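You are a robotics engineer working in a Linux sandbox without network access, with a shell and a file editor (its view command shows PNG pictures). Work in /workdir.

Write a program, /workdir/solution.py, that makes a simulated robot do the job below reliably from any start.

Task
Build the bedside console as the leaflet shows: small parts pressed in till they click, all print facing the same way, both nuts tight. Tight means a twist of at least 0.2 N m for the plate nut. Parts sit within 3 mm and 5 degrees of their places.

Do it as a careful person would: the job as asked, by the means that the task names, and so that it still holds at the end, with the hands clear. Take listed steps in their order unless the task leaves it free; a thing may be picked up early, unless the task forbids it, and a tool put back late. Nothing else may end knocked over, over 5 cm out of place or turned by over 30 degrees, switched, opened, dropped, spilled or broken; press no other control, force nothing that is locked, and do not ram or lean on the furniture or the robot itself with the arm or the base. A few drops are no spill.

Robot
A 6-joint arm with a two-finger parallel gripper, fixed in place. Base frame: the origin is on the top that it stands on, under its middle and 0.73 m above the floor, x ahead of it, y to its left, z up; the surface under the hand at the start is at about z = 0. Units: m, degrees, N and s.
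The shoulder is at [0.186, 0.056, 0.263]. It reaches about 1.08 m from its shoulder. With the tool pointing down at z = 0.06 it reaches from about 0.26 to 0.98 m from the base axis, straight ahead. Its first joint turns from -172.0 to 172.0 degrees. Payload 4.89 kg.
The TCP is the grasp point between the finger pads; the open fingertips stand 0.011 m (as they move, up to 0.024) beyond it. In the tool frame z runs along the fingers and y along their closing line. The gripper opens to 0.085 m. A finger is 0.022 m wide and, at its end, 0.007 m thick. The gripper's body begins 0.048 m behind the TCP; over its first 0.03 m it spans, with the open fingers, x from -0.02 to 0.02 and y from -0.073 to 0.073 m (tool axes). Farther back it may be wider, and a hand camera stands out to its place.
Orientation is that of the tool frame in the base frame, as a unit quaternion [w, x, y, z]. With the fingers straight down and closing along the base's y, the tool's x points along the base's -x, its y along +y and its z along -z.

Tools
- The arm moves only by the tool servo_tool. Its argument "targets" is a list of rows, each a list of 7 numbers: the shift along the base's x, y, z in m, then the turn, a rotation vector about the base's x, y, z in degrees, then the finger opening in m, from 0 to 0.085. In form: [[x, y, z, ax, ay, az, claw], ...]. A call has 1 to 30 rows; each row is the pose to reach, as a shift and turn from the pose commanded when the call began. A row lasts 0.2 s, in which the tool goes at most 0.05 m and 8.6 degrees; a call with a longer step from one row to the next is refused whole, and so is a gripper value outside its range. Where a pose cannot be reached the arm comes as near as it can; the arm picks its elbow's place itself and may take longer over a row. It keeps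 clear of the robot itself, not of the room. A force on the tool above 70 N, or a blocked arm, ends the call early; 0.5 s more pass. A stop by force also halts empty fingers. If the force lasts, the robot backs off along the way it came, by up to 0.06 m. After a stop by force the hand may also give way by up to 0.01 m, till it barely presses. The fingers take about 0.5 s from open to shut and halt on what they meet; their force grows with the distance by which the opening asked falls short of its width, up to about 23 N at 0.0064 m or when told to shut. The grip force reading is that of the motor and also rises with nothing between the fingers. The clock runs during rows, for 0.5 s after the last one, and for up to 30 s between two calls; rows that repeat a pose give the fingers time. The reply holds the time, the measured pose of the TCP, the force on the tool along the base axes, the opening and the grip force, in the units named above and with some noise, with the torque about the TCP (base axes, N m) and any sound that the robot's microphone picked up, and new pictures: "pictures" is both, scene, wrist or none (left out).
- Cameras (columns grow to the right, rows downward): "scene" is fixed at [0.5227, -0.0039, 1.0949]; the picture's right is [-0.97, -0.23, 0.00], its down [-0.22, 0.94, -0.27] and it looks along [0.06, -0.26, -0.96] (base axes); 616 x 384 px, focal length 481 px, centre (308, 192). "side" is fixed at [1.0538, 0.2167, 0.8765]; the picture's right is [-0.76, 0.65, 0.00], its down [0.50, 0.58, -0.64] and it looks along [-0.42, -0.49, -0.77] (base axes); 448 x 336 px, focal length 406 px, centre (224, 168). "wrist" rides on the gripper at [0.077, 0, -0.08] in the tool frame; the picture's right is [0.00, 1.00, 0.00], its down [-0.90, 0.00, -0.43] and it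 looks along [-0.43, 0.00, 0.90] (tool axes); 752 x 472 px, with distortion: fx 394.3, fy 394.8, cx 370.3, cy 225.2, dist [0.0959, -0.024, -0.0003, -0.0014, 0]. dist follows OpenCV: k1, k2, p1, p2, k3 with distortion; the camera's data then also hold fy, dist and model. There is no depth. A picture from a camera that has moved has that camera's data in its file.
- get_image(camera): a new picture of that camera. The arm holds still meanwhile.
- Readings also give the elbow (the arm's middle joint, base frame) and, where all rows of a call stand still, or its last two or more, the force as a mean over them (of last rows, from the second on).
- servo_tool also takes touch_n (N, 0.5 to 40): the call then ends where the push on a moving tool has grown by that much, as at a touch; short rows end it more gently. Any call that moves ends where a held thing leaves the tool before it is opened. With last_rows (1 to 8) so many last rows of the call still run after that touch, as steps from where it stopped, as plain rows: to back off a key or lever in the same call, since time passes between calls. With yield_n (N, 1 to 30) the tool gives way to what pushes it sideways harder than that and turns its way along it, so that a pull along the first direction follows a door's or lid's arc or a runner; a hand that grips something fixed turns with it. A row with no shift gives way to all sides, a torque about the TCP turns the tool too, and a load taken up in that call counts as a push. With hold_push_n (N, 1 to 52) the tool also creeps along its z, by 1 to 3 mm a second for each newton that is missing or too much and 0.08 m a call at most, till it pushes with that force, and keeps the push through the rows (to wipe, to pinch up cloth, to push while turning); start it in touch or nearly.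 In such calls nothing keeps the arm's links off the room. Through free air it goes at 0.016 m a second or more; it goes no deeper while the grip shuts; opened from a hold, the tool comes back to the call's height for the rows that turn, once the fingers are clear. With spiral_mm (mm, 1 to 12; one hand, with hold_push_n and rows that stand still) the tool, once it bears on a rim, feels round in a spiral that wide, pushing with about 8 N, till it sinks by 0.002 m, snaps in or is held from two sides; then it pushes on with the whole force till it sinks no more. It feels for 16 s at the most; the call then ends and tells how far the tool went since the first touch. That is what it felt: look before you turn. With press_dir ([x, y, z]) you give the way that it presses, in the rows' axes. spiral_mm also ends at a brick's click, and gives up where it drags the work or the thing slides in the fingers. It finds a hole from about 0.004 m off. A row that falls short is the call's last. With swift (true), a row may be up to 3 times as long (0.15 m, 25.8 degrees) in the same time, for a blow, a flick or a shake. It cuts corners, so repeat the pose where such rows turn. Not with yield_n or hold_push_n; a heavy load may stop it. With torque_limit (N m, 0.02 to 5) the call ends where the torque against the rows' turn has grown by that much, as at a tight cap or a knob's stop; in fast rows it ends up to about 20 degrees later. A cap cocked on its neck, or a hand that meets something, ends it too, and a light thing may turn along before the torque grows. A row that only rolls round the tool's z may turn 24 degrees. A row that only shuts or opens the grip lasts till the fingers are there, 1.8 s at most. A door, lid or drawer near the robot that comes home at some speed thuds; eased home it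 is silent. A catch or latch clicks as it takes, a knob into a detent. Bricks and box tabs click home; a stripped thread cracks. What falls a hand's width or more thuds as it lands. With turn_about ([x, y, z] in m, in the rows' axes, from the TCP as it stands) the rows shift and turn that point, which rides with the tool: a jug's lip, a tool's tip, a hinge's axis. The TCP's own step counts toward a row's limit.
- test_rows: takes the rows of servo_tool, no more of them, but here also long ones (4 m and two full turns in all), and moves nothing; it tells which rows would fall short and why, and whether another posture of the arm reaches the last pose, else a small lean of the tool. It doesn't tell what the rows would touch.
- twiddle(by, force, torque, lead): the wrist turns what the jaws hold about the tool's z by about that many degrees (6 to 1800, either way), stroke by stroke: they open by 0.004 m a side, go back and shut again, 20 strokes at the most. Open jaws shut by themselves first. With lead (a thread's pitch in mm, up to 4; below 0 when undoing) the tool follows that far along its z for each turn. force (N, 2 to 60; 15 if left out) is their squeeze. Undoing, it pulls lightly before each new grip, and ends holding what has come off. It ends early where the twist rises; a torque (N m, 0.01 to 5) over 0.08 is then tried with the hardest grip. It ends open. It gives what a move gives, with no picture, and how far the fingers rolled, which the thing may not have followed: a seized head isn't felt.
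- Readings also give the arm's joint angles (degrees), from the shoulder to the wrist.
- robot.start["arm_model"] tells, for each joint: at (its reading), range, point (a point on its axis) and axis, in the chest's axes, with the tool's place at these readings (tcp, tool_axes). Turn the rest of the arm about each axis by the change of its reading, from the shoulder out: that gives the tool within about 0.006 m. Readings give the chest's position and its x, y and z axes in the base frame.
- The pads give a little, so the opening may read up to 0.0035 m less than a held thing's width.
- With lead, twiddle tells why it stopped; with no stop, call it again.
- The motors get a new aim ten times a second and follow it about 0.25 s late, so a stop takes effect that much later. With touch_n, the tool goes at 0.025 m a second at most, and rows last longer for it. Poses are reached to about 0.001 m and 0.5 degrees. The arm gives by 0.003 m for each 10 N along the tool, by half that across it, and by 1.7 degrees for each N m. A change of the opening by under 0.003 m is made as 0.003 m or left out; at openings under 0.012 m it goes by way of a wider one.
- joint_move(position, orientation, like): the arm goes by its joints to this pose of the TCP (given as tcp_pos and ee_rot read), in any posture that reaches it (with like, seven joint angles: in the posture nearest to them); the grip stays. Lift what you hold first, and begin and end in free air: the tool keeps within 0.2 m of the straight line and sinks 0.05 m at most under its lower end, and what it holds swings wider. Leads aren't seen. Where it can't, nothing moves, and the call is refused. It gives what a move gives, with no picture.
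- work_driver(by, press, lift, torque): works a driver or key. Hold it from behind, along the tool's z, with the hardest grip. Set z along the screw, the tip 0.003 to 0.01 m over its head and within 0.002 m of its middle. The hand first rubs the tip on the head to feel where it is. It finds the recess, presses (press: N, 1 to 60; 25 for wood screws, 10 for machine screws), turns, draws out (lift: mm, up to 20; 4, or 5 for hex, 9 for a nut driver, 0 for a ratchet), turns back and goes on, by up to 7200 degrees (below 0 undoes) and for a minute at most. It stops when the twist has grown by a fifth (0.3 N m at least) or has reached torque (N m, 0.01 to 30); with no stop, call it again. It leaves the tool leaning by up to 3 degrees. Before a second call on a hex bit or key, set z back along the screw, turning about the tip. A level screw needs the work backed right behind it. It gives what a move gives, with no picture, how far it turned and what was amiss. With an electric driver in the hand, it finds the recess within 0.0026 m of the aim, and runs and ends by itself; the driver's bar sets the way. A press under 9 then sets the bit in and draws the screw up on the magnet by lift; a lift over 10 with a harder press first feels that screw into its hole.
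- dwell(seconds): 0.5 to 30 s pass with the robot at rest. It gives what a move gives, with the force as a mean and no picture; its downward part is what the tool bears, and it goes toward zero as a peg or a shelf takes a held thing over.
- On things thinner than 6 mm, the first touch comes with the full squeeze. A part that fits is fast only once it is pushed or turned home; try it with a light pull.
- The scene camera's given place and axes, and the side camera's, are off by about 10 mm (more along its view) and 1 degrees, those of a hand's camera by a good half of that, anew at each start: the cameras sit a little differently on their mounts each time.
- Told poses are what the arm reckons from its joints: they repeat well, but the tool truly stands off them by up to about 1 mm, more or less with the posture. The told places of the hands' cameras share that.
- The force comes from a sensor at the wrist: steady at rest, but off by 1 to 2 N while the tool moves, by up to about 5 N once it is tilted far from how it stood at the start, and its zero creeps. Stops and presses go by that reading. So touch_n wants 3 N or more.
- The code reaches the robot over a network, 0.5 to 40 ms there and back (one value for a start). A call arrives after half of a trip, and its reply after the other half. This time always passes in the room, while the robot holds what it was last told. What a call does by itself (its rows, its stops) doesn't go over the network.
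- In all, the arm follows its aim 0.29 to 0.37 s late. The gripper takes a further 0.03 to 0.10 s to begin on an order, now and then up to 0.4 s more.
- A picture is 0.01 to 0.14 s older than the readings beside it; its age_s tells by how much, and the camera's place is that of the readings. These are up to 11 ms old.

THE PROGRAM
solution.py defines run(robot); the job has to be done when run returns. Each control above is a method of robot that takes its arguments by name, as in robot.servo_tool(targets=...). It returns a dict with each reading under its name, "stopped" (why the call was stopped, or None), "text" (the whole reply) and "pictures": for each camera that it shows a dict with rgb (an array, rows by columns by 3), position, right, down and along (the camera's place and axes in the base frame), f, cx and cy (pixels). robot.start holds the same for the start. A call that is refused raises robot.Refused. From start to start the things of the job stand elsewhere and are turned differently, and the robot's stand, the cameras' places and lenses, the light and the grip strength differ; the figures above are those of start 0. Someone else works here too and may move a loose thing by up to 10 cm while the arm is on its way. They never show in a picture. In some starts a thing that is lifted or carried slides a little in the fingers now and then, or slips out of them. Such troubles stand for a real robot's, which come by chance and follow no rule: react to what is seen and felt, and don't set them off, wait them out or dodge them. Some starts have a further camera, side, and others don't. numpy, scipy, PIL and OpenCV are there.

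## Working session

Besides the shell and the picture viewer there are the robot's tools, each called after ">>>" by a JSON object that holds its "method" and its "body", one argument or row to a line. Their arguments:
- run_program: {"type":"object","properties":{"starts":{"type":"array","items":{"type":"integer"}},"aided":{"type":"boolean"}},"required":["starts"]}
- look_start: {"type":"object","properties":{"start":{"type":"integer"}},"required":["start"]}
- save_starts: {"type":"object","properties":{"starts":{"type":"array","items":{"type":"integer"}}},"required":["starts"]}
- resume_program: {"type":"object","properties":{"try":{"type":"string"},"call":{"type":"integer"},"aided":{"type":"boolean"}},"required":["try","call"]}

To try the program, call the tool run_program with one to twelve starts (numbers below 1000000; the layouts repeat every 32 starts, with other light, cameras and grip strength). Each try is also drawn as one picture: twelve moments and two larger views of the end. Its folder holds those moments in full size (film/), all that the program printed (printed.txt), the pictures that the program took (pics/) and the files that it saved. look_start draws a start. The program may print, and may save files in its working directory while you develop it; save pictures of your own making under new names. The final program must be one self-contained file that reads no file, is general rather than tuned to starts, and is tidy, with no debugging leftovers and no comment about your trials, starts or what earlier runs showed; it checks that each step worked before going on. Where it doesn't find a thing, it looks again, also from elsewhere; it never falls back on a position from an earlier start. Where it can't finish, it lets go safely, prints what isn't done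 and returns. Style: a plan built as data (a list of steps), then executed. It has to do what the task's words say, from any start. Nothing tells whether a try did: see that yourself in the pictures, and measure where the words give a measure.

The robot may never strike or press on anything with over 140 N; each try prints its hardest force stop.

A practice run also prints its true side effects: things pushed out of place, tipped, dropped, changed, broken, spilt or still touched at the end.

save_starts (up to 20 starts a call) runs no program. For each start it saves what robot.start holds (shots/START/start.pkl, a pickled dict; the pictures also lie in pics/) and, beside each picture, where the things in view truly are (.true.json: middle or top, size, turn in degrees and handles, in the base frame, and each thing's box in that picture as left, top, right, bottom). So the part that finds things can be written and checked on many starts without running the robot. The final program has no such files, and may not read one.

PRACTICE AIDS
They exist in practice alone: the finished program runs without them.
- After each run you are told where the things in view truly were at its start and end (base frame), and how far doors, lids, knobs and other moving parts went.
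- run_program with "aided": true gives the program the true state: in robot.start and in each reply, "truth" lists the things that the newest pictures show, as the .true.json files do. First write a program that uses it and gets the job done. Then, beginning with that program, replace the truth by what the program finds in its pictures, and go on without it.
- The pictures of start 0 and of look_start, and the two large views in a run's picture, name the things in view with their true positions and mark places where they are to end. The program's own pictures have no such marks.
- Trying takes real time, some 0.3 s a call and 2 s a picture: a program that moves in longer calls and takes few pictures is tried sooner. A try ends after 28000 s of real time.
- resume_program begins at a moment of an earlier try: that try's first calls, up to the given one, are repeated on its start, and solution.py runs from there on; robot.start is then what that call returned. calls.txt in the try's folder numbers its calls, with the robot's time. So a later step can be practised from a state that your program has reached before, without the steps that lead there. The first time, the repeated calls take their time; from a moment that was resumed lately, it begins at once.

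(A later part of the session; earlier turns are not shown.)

```bash
cd /workdir && cat src/a_head.py src/b_kit.py src/c_camera.py
```

```text
"""Builds the bedside console: small parts, surround, face plate, dimmer cap and nuts.

The hand camera is calibrated on the chassis, the loose parts are found by fitting edge
models to its pictures, and the steps of PLAN are then carried out and checked one by one.
Poses are 4x4 matrices in metres; the kit's drawings are in millimetres.
"""
import contextlib
import functools
import itertools
from dataclasses import dataclass, field

import cv2
import numpy as np
from scipy.spatial.transform import Rotation

MM = 1e-3


class Failure(Exception):
    """The job cannot go on; the text says why."""


class Trouble(Failure):
    """Something did not work out, but may be tried again."""


# ---------------------------------------------------------------- poses

def frame(x=0.0, y=0.0, z=0.0, yaw=0.0):
    """A shift, and a turn about the vertical in degrees."""
    c, s = np.cos(np.radians(yaw)), np.sin(np.radians(yaw))
    return np.array([[c, -s, 0, x], [s, c, 0, y], [0, 0, 1, z], [0, 0, 0, 1.0]])


def twist(six):
    """The pose of a shift and a rotation vector in radians."""
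    pose = np.eye(4)
    pose[:3, :3] = cv2.Rodrigues(np.array(six[3:], float))[0]
    pose[:3, 3] = six[:3]
    return pose


def pitched(degrees):
    return twist([0, 0, 0, 0, np.radians(degrees), 0])


def rolled(degrees):
    return twist([0, 0, 0, np.radians(degrees), 0, 0])


def inverse(pose):
    result = np.eye(4)
    result[:3, :3] = pose[:3, :3].T
    result[:3, 3] = -pose[:3, :3].T @ pose[:3, 3]
    return result


def apply(pose, points):
    return np.asarray(points) @ pose[:3, :3].T + pose[:3, 3]


def raised(pose, height):
    return frame(z=height) @ pose


def turn_between(a, b):
    """The rotation vector in degrees, about the base axes, that takes pose a to pose b."""
    return np.degrees(cv2.Rodrigues(b[:3, :3] @ a[:3, :3].T)[0].ravel())


def distance(a, b):
    return np.linalg.norm(a[:3, 3] - b[:3, 3])


def yaw_of(pose):
    return np.degrees(np.arctan2(pose[1, 0], pose[0, 0]))


def tilt_of(pose):
    """How far the pose's z axis is from pointing up, in degrees."""
    return np.degrees(np.arccos(np.clip(pose[2, 2], -1, 1)))


def wrap(degrees):
    return (degrees + 180) % 360 - 180


def unit(vectors):
    return vectors / (np.linalg.norm(vectors, axis=-1, keepdims=True) + 1e-12)


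def box(x0, x1, y0, y1, z0, z1):
    """A box given in millimetres, as its pose and half sizes."""
    low, high = np.array([x0, y0, z0]) * MM, np.array([x1, y1, z1]) * MM
    return frame(*(low + high) / 2), (high - low) / 2


def post(x, y, radius, z0, z1):
    """Boxes that make up an upright round post, given in millimetres."""
    piece = box(-radius, radius, -0.42 * radius, 0.42 * radius, z0, z1)
    return [placed(frame(x * MM, y * MM, yaw=turn), [piece])[0] for turn in (0, 45, 90, 135)]


def placed(pose, boxes):
    return [(pose @ own, half) for own, half in boxes]


def in_boxes(boxes, points):
    """The points in each box's own axes, by box, axis and point, and the boxes' half sizes."""
    poses = np.array([pose for pose, _ in boxes])
    halves = np.array([half for _, half in boxes])
    return poses[:, :3, :3].transpose(0, 2, 1) @ (points.T - poses[:, :3, 3:]), halves[..., None]


def clearance(balls, boxes):
    """The least gap between balls (rows of x, y, z, radius) and boxes."""
    if not boxes:
        return np.inf
    local, half = in_boxes(boxes, balls[:, :3])
    out = np.abs(local) - half
    gaps = np.linalg.norm(np.maximum(out, 0), axis=1) + np.minimum(out.max(1), 0)
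    return (gaps - balls[:, 3]).min()


def hidden(points, eye, boxes):
    """Which points have a box between them and the eye."""
    if not boxes or not len(points):
        return np.zeros(len(points), bool)
    start, half = in_boxes(boxes, points + 2.5 * MM * unit(eye - points))
    ray = in_boxes(boxes, eye[None])[0] - start + 1e-12
    first, second = (-half - start) / ray, (half - start) / ray
    enter, leave = np.minimum(first, second).max(1), np.maximum(first, second).min(1)
    return ((enter < leave) & (leave > 0) & (enter < 1)).any(0)
# ---------------------------------------------------------------- the kit

# An edge model has a row for each sample: its place, the edge's direction, the normals of the
# two faces that meet there, the way to its brighter side if known, and whether it shows only
# as an outline.
PLACE, ALONG, FACE_A, FACE_B, BRIGHT, OUTLINE = (
    slice(0, 3), slice(3, 6), slice(6, 9), slice(9, 12), slice(12, 15), 15)
NORMAL, COLOUR = slice(3, 6), slice(6, 9)   # the same for a colour sample, after its place
UP = np.array([0.0, 0.0, 1.0])


def edge(start, end, face_a, face_b, step, bright=(0, 0, 0), outline=False):
    length = np.linalg.norm(end - start)
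    count = max(1, int(length / step))
    return [np.r_[(start + (end - start) * (k + 1) / (count + 1)) * MM, (end - start) / length,
                  face_a, face_b, bright, outline] for k in range(count)]


def oblong(width, depth, z, x=0.0, y=0.0):
    return np.array([[x + u * width / 2, y + v * depth / 2, z]
                     for u, v in ((-1, -1), (1, -1), (1, 1), (-1, 1))])


def circle(diameter, z, step=15):
    angles = np.radians(np.arange(0, 360, step))
    return np.c_[diameter / 2 * np.cos(angles), diameter / 2 * np.sin(angles), np.full(len(angles), z)]


def loft(rings, step=3.0):
    """The edges of a solid through these rings, from the lowest up."""
    count = len(rings[0])
    sides = [unit(np.cross(np.roll(low, -1, 0) - low, high - low))
             for low, high in zip(rings, rings[1:])]
    faces = [np.tile(-UP, (count, 1))] + sides + [np.tile(UP, (count, 1))]
    rows = []
    for level, ring in enumerate(rings):
        for k in range(count):
            rows += edge(ring[k - 1], ring[k], faces[level][k - 1], faces[level + 1][k - 1], step)
            if level < len(sides) and rings[level + 1][k, 2] - ring[k, 2] > step:
                rows += edge(ring[k], rings[level + 1][k], sides[level][k - 1], sides[level][k],
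                             step, outline=count > 4)
    return rows


def rim(ring, step, facing=0, bright=0):
    """A level ring of edges. It shows where its outer (facing 1) or inner (-1) wall does, or
    from anywhere above (0), and is brighter outside (bright 1) or inside (-1)."""
    rows = []
    for start, end in zip(np.roll(ring, 1, 0), ring):
        out = unit(np.cross(end - start, UP))
        face = unit(facing * out - 0.08 * UP) if facing else UP
        rows += edge(start, end, face, face, step, bright * out)
    return rows


def edges_at(pose, edges):
    """An edge model brought to a pose."""
    turned = edges[:, :OUTLINE].reshape(-1, 5, 3) @ pose[:3, :3].T
    turned[:, 0] += pose[:3, 3]
    return np.c_[turned.reshape(-1, OUTLINE), edges[:, OUTLINE]]


def walls(width, depth, thickness, z0, z1, x=0.0, y=0.0):
    """Four boxes round an opening."""
    x0, x1, y0, y1 = x - width / 2, x + width / 2, y - depth / 2, y + depth / 2
    return [box(x0 - thickness, x1 + thickness, y0 - thickness, y0, z0, z1),
            box(x0 - thickness, x1 + thickness, y1, y1 + thickness, z0, z1),
            box(x0 - thickness, x0, y0, y1, z0, z1), box(x1, x1 + thickness, y0, y1, z0, z1)]


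def spots(ring, normal, colour):
    """Colour samples on a level face, as rows of place, normal and colour."""
    middle = ring.mean(0)
    places = (ring + np.roll(ring, 1, 0)) / 2 if len(ring) == 4 else ring[len(ring) // 8::len(ring) // 4]
    return [np.r_[(0.6 * place + 0.4 * middle) * MM, normal, colour]
            for place in (middle, *places, *ring[::len(ring) // 4])]


def solid(colour, *rings):
    """A piece of a part: its edges, its colour samples and its bounds."""
    low, high = max(zip(rings, rings[1:]), key=lambda pair: (pair[1] - pair[0])[:, 2].max())
    skin = spots(rings[0], -UP, colour) + spots(rings[-1], UP, colour)
    for k in range(0, len(low), 1 if len(low) == 4 else 2):
        normal = unit(np.cross(low[k] - low[k - 1], high[k] - low[k]))
        for u, v in itertools.product((0.25, 0.75) if len(low) == 4 else (0.5,), (0.3, 0.7)):
            level = (1 - v) * low + v * high
            skin.append(np.r_[(u * level[k] + (1 - u) * level[k - 1]) * MM, normal, colour])
    return loft(rings), skin, np.vstack(rings)


def mark(colour, ring, bright=0):
    """A flat piece on top of a part."""
    return rim(ring, 3, 0, bright), spots(ring, UP, colour), ring


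def housing(colour, width, depth, top):
    """A block that is bevelled at both ends."""
    return solid(colour, oblong(width - 1.7, depth - 1.7, 0), oblong(width, depth, 1.5),
                 oblong(width, depth, top - 1.5), oblong(width - 1.7, depth - 1.7, top))


def rails(colour, edges, ring):
    """The only piece of a large part: these edges, and colour samples along a ring on its top."""
    return edges, [np.r_[row[PLACE], UP, colour] for row in rim(ring, 8)], ring


@dataclass(eq=False)
class Kind:
    """A kind of part. Its own axes: x as its print reads, z up from the middle of its foot.
    Colours are given with the room's as (1, 1, 1)."""
    name: str
    size: tuple             # width, depth and height in mm
    top: float              # height of its top face in mm
    grip: float             # height of the fingertips in mm
    colour: tuple           # as seen from straight above
    pieces: list            # later ones cover the earlier
    symmetry: int = 360     # turns by this many degrees change nothing; 0 for a round part
    label: tuple = None     # x, y, width and depth of some print, and the axis across its strokes
    boxes: list = None

    def __post_init__(self):
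        width, depth, height = self.size
        self.large = width > 100
        self.edges = np.vstack([edges for edges, _, _ in self.pieces])
        self.skin = np.zeros((0, 9))
        for _, skin, bounds in self.pieces:
            places = self.skin[:, PLACE] / MM
            covered = ((places > bounds.min(0) - 1) & (places < bounds.max(0) + 1)).all(1)
            self.skin = np.vstack([self.skin[~covered], skin])
        self.skin = self.skin[(self.skin[:, NORMAL] @ UP > -0.9) | (self.skin[:, PLACE] @ UP < MM)]
        self.boxes = self.boxes or [box(-width / 2, width / 2, -depth / 2, depth / 2, 0, height)]
        self.centre = np.array([0, 0, self.top / 2 * MM])
        self.hull = self.edges[:, PLACE]
        if self.large:
            self.core = self.boxes
        elif self.symmetry:
            self.core = [box(1 - width / 2, width / 2 - 1, 1 - depth / 2, depth / 2 - 1, 1, self.top - 1)]
        else:
            self.core = post(0, 0, width / 2 - 2, 1, self.top - 2)

    def rests(self):
        """The part lying flat over the origin: upright, on each of its sides, and upside down."""
        for turn in (np.eye(4), pitched(90), pitched(-90), rolled(90), rolled(-90), rolled(180)):
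            x, y, _ = apply(turn, self.centre)
            yield frame(-x, -y, -apply(turn, self.hull)[:, 2].min()) @ turn


def switch(name, colour):
    rocker = oblong(17, 26, 32.3, 0, 3.6)
    return Kind(name, (22, 36, 38), 33, 12, 1.15 * np.array(colour) + 0.1,
                [housing(colour, 22, 36, 32.3), mark(PALE, oblong(19.4, 7, 32.5, 0, -13)),
                 solid(colour, rocker, rocker + np.outer([0.7, 0.7, 5.4, 5.4], UP))],
                label=(0, -13.5, 13, 3.5, 0),
                boxes=[box(-11, 11, -18, 18, 0, 32.3), box(-8.5, 8.5, 0, 17, 32.3, 37.7)])


PALE, DARK, BRASS = (1.0, 1.04, 1.14), (0.17, 0.18, 0.2), (0.7, 0.58, 0.25)
TEAK, GILT = (0.77, 0.5, 0.25), (0.95, 0.9, 0.5)
DECK, RIM_TOP, STUD_TOP, STUD_X = 16.0, 24.3, 57.0, 126.5
SOCKETS = {  # x, y, width and depth on the chassis, and the colour of the socket's floor
    "clock module": (-83, 35, 60, 32, (60, 62, 70)),
    "charging module": (-32, 35, 22, 32, (170, 175, 175)),
    "block battery": (12, 35, 46, 26, (165, 150, 35)),
    "left relay": (56, 35, 19, 28, (165, 100, 45)),
    "right relay": (85, 35, 19, 28, (165, 100, 45)),
    "white switch": (-101, -33, 22, 36, (170, 175, 185)),
    "blue switch": (-65, -33, 22, 36, (35, 70, 160)),
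    "red switch": (-29, -33, 22, 36, (150, 35, 40)),
    "green switch": (7, -33, 22, 36, (35, 125, 70)),
    "dimmer module": (54, -33, 36, 36, (170, 175, 175)),
    "fuse": (100, -33, 19, 9, (90, 45, 130)),
}
WINDOWS = [SOCKETS[name][:4] for name in SOCKETS if name.endswith(("module", "switch"))]

CHASSIS_EDGES = np.array(
    rim(oblong(298.3, 135, DECK), 12, -1, 1)
    + [row for x, y, w, d, _ in SOCKETS.values()
       for row in rim(oblong(w + 6.6, d + 6.6, DECK, x, y), 6, 1, 1)
       + rim(oblong(w + 3.7, d + 3.7, RIM_TOP, x, y), 6, -1, 1)
       + rim(oblong(w + 1.3, d + 1.3, DECK, x, y), 6, -1, -1)])
SOCKET_WALLS = [wall for x, y, w, d, _ in SOCKETS.values()
                for wall in walls(w + 1.3, d + 1.3, 2.6, DECK, RIM_TOP, x, y)]
CHASSIS_BOXES = [box(-150, 150, -68, 68, 0, DECK), box(-119, 116, -55, 55, DECK, RIM_TOP)] + [
    box(x - 4, x + 4, -4, 4, DECK, STUD_TOP) for x in (-STUD_X, STUD_X)]

FUSE = Kind("fuse", (19, 9, 23), 22.5, 10, (0.88, 0.56, 1.2),
            [solid((0.6, 0.6, 0.6), oblong(18.4, 8.6, 0), oblong(18.4, 8.6, 8)),
             solid((0.6, 0.33, 0.8), oblong(18.8, 9, 8), oblong(18.8, 9, 21.5), oblong(17.4, 7.6, 22.6))],
            180)
BATTERY = Kind("block battery", (46, 26, 18), 17.3, 10, (1.28, 1.09, 0.35),
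               [housing((1.0, 0.85, 0.28), 46, 25.8, 17.3)], label=(-7.5, 0, 6, 12, 1))
RELAY = Kind("relay", (19, 28, 24), 23.5, 10, (1.2, 0.7, 0.28),
             [solid(DARK, oblong(17.2, 26.2, 0), oblong(18.8, 27.8, 1.5), oblong(18.8, 27.8, 5.4)),
              solid((0.9, 0.5, 0.18), oblong(17.6, 26.6, 5.4), oblong(17.4, 26.4, 23.3))], 180)
CLOCK = Kind("clock module", (60, 32, 36), 35, 12, (0.65, 0.73, 0.72),
             [housing((0.22, 0.24, 0.27), 60, 32, 35.1),
              mark((0.65, 0.73, 0.7), oblong(50.8, 19.5, 35.4, 0, 2.5), -1)], label=(0, -12, 34, 3, 0))
CHARGER = Kind("charging module", (22, 32, 36), 35, 12, PALE,
               [housing(PALE, 22, 32, 35.2), mark(DARK, oblong(13, 5.5, 35.3, 0, 9), 1),
                mark(DARK, oblong(13, 5.5, 35.3), 1)], label=(0, 9, 8, 9, 1))
DIMMER = Kind("dimmer module", (36, 36, 44), 32.5, 12, (1.3, 1.35, 1.6),
              [housing(PALE, 36, 36, 32.5),
               solid((0.85, 0.85, 0.9), circle(5.8, 32.5, step=45), circle(5.6, 43.2, step=45))],
              90, boxes=[box(-18, 18, -18, 18, 0, 32.5), box(-3, 3, -3, 3, 32.5, 44)])
WHITE = switch("white switch", PALE)
BLUE = switch("blue switch", (0.28, 0.5, 1.1))
RED = switch("red switch", (0.9, 0.3, 0.33))
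GREEN = switch("green switch", (0.3, 0.7, 0.45))
CAP = Kind("dimmer cap", (30, 30, 17), 16.5, 4, (1.15, 1.02, 0.6),
           [solid(DARK, circle(30, 0), circle(30, 14), circle(26.5, 16.5)),
            mark((1.05, 0.9, 0.5), circle(20.6, 16.8), -1)], 0)
NUT = Kind("plate nut", (27, 27, 20), 15, 3, (0.85, 0.73, 0.37),
           [solid(BRASS, circle(26, 0), circle(26, 14)), solid(BRASS, circle(21, 14), circle(18.2, 17.5))], 0)
SURROUND = Kind("teak surround", (300, 136, 26), 25, 14, TEAK,
                [rails(TEAK, loft([oblong(300.3, 136.2, 0), oblong(300.3, 136.2, 25.3)], 10)
                       + rim(oblong(281.4, 117, 25.3), 10) + rim(oblong(281.4, 117, 0), 10, -1),
                       oblong(290.5, 126.5, 25.3))],
                180, boxes=walls(281, 117, 9.5, 0, 26))
PLATE = Kind("face plate", (300, 136, 24), 3, 8, GILT,
             [rails(GILT, rim(oblong(300, 136, 3), 10)
                    + [row for x, y, w, d in WINDOWS for z, facing in ((3, 1), (0, -1))
                       for row in rim(oblong(w + 2.4, d + 2.4, z, x, y), 5, facing)],
                    oblong(280, 120, 3))],
             boxes=[box(-150, 150, -68, 68, 0, 3), box(-44, 44, -2, 6, 3, 24)])

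# ---------------------------------------------------------------- pictures

def finger_length(opening):
    """How far the fingertips stand beyond the TCP."""
    return np.interp(opening, [0, 0.012, 0.025, 0.04, 0.055, 0.07, 0.085],
                     [0.0244, 0.0246, 0.0243, 0.0228, 0.0203, 0.0166, 0.011])


def finger_hulls(opening):
    """Corners, in the tool frame, of convex pieces that enclose the two fingers."""
    gap, tip = opening / 2, finger_length(opening)
    pieces = [[(0.011, gap, tip), (0.011, gap + 0.007, tip), (0.011, gap, tip - 0.038)],
              [(0.008, gap + 0.011, tip - 0.002), (0.008, gap + 0.015, tip - 0.03),
               (0.011, gap + 0.007, tip - 0.038)],
              [(0.02, gap + 0.002, tip - 0.034), (0.02, gap + 0.02, tip - 0.03),
               (0.014, gap + 0.038, tip - 0.033), (0.014, 0.08, -0.06), (0.02, gap / 2, -0.05)]]
    return [np.array([(u * x, v * y, z) for x, y, z in piece for u in (-1, 1)])
            for piece in pieces for v in (-1, 1)]


class Shot:
    """A picture without its distortion, with its camera and the pixels that show the room."""

    def __init__(self, picture, mount=np.eye(4), tool=None, opening=None):
        self.lens = np.array([[picture["f"], 0, picture["cx"]],
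                              [0, picture.get("fy", picture["f"]), picture["cy"]], [0, 0, 1]])
        rgb = np.asarray(picture["rgb"], np.uint8)
        self.size = rgb.shape[1::-1]
        maps = cv2.initUndistortRectifyMap(self.lens, np.array(picture.get("dist", [0.0] * 5)),
                                           None, self.lens, self.size, cv2.CV_32FC1)
        self.rgb = cv2.remap(rgb, *maps, cv2.INTER_CUBIC, borderMode=cv2.BORDER_REPLICATE)
        self.inside = cv2.remap(np.ones(rgb.shape[:2], np.uint8), *maps, cv2.INTER_NEAREST)
        u, _, v = np.linalg.svd(np.array([picture[k] for k in ("right", "down", "along")]).T)
        self.told = np.eye(4)
        self.told[:3, :3], self.told[:3, 3] = u @ v, picture["position"]
        self.tool, self.opening = tool, opening
        self.remount(mount)

    def remount(self, mount):
        """Sets how the camera truly stands off its told pose."""
        self.pose = self.told @ mount
        self.eye = self.pose[:3, 3]
        free = self.inside.copy()
        if self.tool is not None:
            for hull in finger_hulls(self.opening):
                corners = self.project(apply(self.tool, hull)).round().astype(np.int32)
                cv2.fillConvexPoly(free, cv2.convexHull(corners), 0)
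        self.free = cv2.erode(free, np.ones((7, 7), np.uint8), borderValue=0)

    def pixels(self, points):
        """Where points given in the camera's axes fall."""
        flat = points[..., :2] / np.maximum(points[..., 2:], 0.01)
        return flat * self.lens[[0, 1], [0, 1]] + self.lens[:2, 2]

    def project(self, points):
        return self.pixels(apply(inverse(self.pose), points))

    def cells(self, pixels):
        """Rows and columns of the nearest pixels within the picture."""
        return tuple(np.clip(pixels[..., k] + 0.5, 0, self.size[k] - 1).astype(int) for k in (1, 0))

    def shows(self, pixels):
        return self.free[self.cells(pixels)] > 0

    def sees(self, points, cover):
        return self.shows(self.project(points)) & ~hidden(points, self.eye, cover)

    def plan(self, pose, half, pitch):
        """The picture laid on the plane z = 0 of a pose, within these half sizes, with rows
        along its y and columns along its x, and the cells that it covers."""
        size = tuple(2 * int(round(h / pitch)) + 1 for h in half)
        cells = np.array([[pitch, 0, -pitch * (size[0] // 2)], [0, pitch, -pitch * (size[1] // 2)],
                          [0, 0, 0], [0, 0, 1]])
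        to_pixels = self.lens @ (inverse(self.pose) @ pose)[:3] @ cells
        blur = 0.4 * pitch * self.lens[0, 0] / max(abs(apply(inverse(pose), self.eye)[2]), 0.05)
        rgb = cv2.GaussianBlur(self.rgb, (0, 0), blur) if blur > 0.5 else self.rgb
        image = cv2.warpPerspective(rgb, to_pixels, size, flags=cv2.INTER_LINEAR
                                    | cv2.WARP_INVERSE_MAP, borderMode=cv2.BORDER_REPLICATE)
        covered = cv2.warpPerspective(self.free, to_pixels, size, flags=cv2.WARP_INVERSE_MAP) > 0
        ahead = (to_pixels[2, 0] * np.arange(size[0]) + to_pixels[2, 2]
                 + to_pixels[2, 1] * np.arange(size[1])[:, None]) > 0
        return image, covered & ahead

    def match(self, edges, to_camera, reach, cover):
        """Seeks each visible edge sample within `reach` pixels, across its direction."""
        eye = inverse(to_camera)[:3, 3]
        sight = eye - edges[:, PLACE]
        a, b = ((edges[:, face] * sight).sum(1) > 0 for face in (FACE_A, FACE_B))
        edges = edges[np.where(edges[:, OUTLINE] > 0, a ^ b, a | b)]
        edges = edges[self.shows(self.pixels(apply(to_camera, edges[:, PLACE])))]
        edges = edges[~hidden(edges[:, PLACE], eye, cover)]
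        if not len(edges):
            return Matches(self, np.zeros((0, 3)), np.zeros((0, 2)), np.zeros((0, 2)), np.zeros(0))
        at, ahead, bright = (self.pixels(apply(to_camera, edges[:, PLACE] + MM * shift))
                             for shift in (0, edges[:, ALONG], edges[:, BRIGHT]))
        along = unit(ahead - at)
        across = along[:, ::-1] * [-1, 1]
        steps = np.arange(-reach - 1, reach + 1.01, 0.5)
        line = at[:, None] + steps[:, None] * across[:, None]
        profile = sum(np.sqrt(cv2.remap(self.rgb, (line + k * along[:, None]).astype(np.float32),
                                        None, cv2.INTER_CUBIC).astype(np.float32))
                      for k in (-2, -1, 0, 1, 2)) / 5
        change = profile[:, 2:] - profile[:, :-2]
        slope = np.linalg.norm(change, axis=2)
        slope *= change.sum(2) * ((bright - at) * across).sum(1)[:, None] >= 0
        left, middle, right = slope[:, :-2], slope[:, 1:-1], slope[:, 2:]
        steps = steps[2:-2]
        merit = ((middle >= left) & (middle > right)) * middle / (middle + 1.0) * np.exp(
            -(steps / reach) ** 2)
        best = np.arange(len(edges)), merit.argmax(1)
        left, middle, right = left[best], middle[best], right[best]
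        offset = steps[best[1]] + 0.25 * (left - right) / np.minimum(left - 2 * middle + right, -1e-6)
        strength = (merit[best] > 0) * middle ** 2 / (middle ** 2 + 0.3 ** 2)
        return Matches(self, edges[:, PLACE], at + np.clip(offset, -reach, reach)[:, None] * across,
                       across, strength)


@dataclass
class Matches:
    """Model points and the edges found for them in one shot."""
    shot: Shot
    points: np.ndarray
    found: np.ndarray
    across: np.ndarray
    strength: np.ndarray

    def misses(self, to_camera):
        return ((self.shot.pixels(apply(to_camera, self.points)) - self.found) * self.across).sum(1)


def adjust(matches, to_cameras, values, spread, tolerance):
    """Robust least squares: the values, each expected within its spread of zero, for which
    the model-to-camera poses to_cameras(values) best explain the matches."""
    def misses(trial):
        return np.concatenate([m.misses(pose) for m, pose in zip(matches, to_cameras(trial))])

    strength = np.concatenate([m.strength for m in matches])
    free = np.flatnonzero(spread)
    scale = np.eye(len(values))[free] * np.asarray(spread)[free, None]
    now = misses(values)
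    slopes = np.array([(misses(values + 0.01 * row) - now) / 0.01 for row in scale]).T
    prior, step = values[free] / np.asarray(spread)[free], np.zeros(len(free))
    for _ in range(6):
        weight = strength / (1 + ((now + slopes @ step) / tolerance) ** 2)
        step = -np.linalg.solve((slopes.T * weight) @ slopes + np.eye(len(free)),
                                (slopes.T * weight) @ now + prior)
    return values + step @ scale


def support(matches, to_cameras, tolerance=1.0):
    """The share of the visible samples that lie on an edge, and how many are visible."""
    good = np.concatenate([m.strength * np.exp(-0.5 * (m.misses(pose) / tolerance) ** 2)
                           for m, pose in zip(matches, to_cameras)])
    return good.sum() / (len(good) + 3), len(good)


IN_PLANE = np.array([0.01, 0.01, 0, 0, 0, 0.2])     # how far a fit may shift and turn a thing
FREE = np.array([0.01, 0.01, 0.01, 0.2, 0.2, 0.2])


def fit(edges, guess, shots, own=(), others=(), spread=IN_PLANE, reaches=(6, 4, 3, 2, 2)):
    """The pose near a guess at which an edge model fits the shots, its support and how many of
    its samples show. `own` boxes move with the model and `others` stand in the room;
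    both may hide edges."""
    def moved(values):
        return pivot @ twist(values) @ inverse(pivot) @ guess

    def to_cameras(values):
        pose = moved(values)
        return [inverse(shot.pose) @ pose for shot in shots]

    values, pivot = np.zeros(6), frame(*apply(guess, edges[:, PLACE].mean(0)))
    cover = list(own) + placed(inverse(guess), others)
    for reach in reaches:
        matches = [shot.match(edges, pose, reach, cover)
                   for shot, pose in zip(shots, to_cameras(values))]
        values = adjust(matches, to_cameras, values, spread, max(0.5, reach / 3))
    return (moved(values), *support(matches, to_cameras(values)))


# ---------------------------------------------------------------- finding the chassis

def tints(rgb):
    """Colour features that change little with the light."""
    red, green, blue = np.moveaxis(np.log(np.asarray(rgb, np.float32) + 12), -1, 0)
    return np.stack([red - green, blue - green, 0.4 * (red + green + blue) / 3], axis=-1)


def chassis_pattern(pitch, fitted):
    """The chassis from above, with these kinds of part on these seats."""
    image = np.full((161, 321, 3), (150, 155, 160), np.uint8)
    image[12:149, 10:311] = (80, 90, 108)
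    for x, y, width, depth, colour in SOCKETS.values():
        for border, shade in ((3, 35), (-1, colour)):
            u, v = width // 2 + border, depth // 2 + border
            image[80 + y - v:81 + y + v, 160 + x - u:161 + x + u] = shade
    for kind, seat in sorted(fitted, key=lambda pair: pair[1][2, 3] + pair[0].top * MM):
        for pose, half in placed(seat, kind.boxes):
            corners = apply(pose, oblong(*2 * half[:2], 0))[:, :2] / MM + (160, 80)
            cv2.fillConvexPoly(image, corners.round().astype(np.int32), np.multiply(kind.colour, 150))
    step = int(round(pitch / MM))
    return tints(cv2.GaussianBlur(image, (0, 0), step / 2)[::step, ::step])


def spot_chassis(shot, near, radius, turns, pitch, fitted=()):
    """Where, round a pose, a shot looks most like the chassis: likeness and pose."""
    pattern = chassis_pattern(pitch, fitted)
    level = min(0.018 + 0.003 * len(fitted), 0.045)
    best = (-1.0, near)
    for turn in turns:
        axes = near @ frame(yaw=turn)
        image, covered = shot.plan(raised(axes, level), (radius + 0.16, radius + 0.08), pitch)
        image[~covered] = np.median(shot.rgb, axis=(0, 1))
        likeness = cv2.matchTemplate(tints(image), pattern, cv2.TM_CCOEFF_NORMED)
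        _, peak, _, (u, v) = cv2.minMaxLoc(likeness)
        if peak > best[0]:
            rows, columns = likeness.shape
            best = (peak, axes @ frame((u - columns // 2) * pitch, (v - rows // 2) * pitch))
    return best


def calibrate(shots, sightings):
    """The chassis's pose and the hand camera's mount from several shots of the chassis and
    its rough pose in each, and the support that these have."""
    guess = sightings[0]

    def to_cameras(values):
        chassis, mount = guess @ twist(values[:6]), twist(values[6:])
        return [inverse(shot.told @ mount) @ chassis for shot in shots]

    spread = np.array([0.03, 0.03, 0.001, 0, 0, 0.1] + [0.007] * 3 + [0.012] * 3)
    corners = np.repeat(oblong(120, 50, DECK + 3) * MM, 2, axis=0)
    matches = [Matches(shot, corners, shot.project(apply(pose, corners)), np.tile(np.eye(2), (4, 1)),
                       np.ones(8)) for shot, pose in zip(shots, sightings)]
    values = np.zeros(12)
    for tolerance in (30, 5):
        values = adjust(matches, to_cameras, values, spread, tolerance)
    for reach in (7, 5, 4, 3, 2, 2, 2):
        matches = [shot.match(CHASSIS_EDGES, pose, reach, SOCKET_WALLS)
                   for shot, pose in zip(shots, to_cameras(values))]
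        values = adjust(matches, to_cameras, values, spread, max(0.5, reach / 4))
    return guess @ twist(values[:6]), twist(values[6:]), support(matches, to_cameras(values))[0]
```

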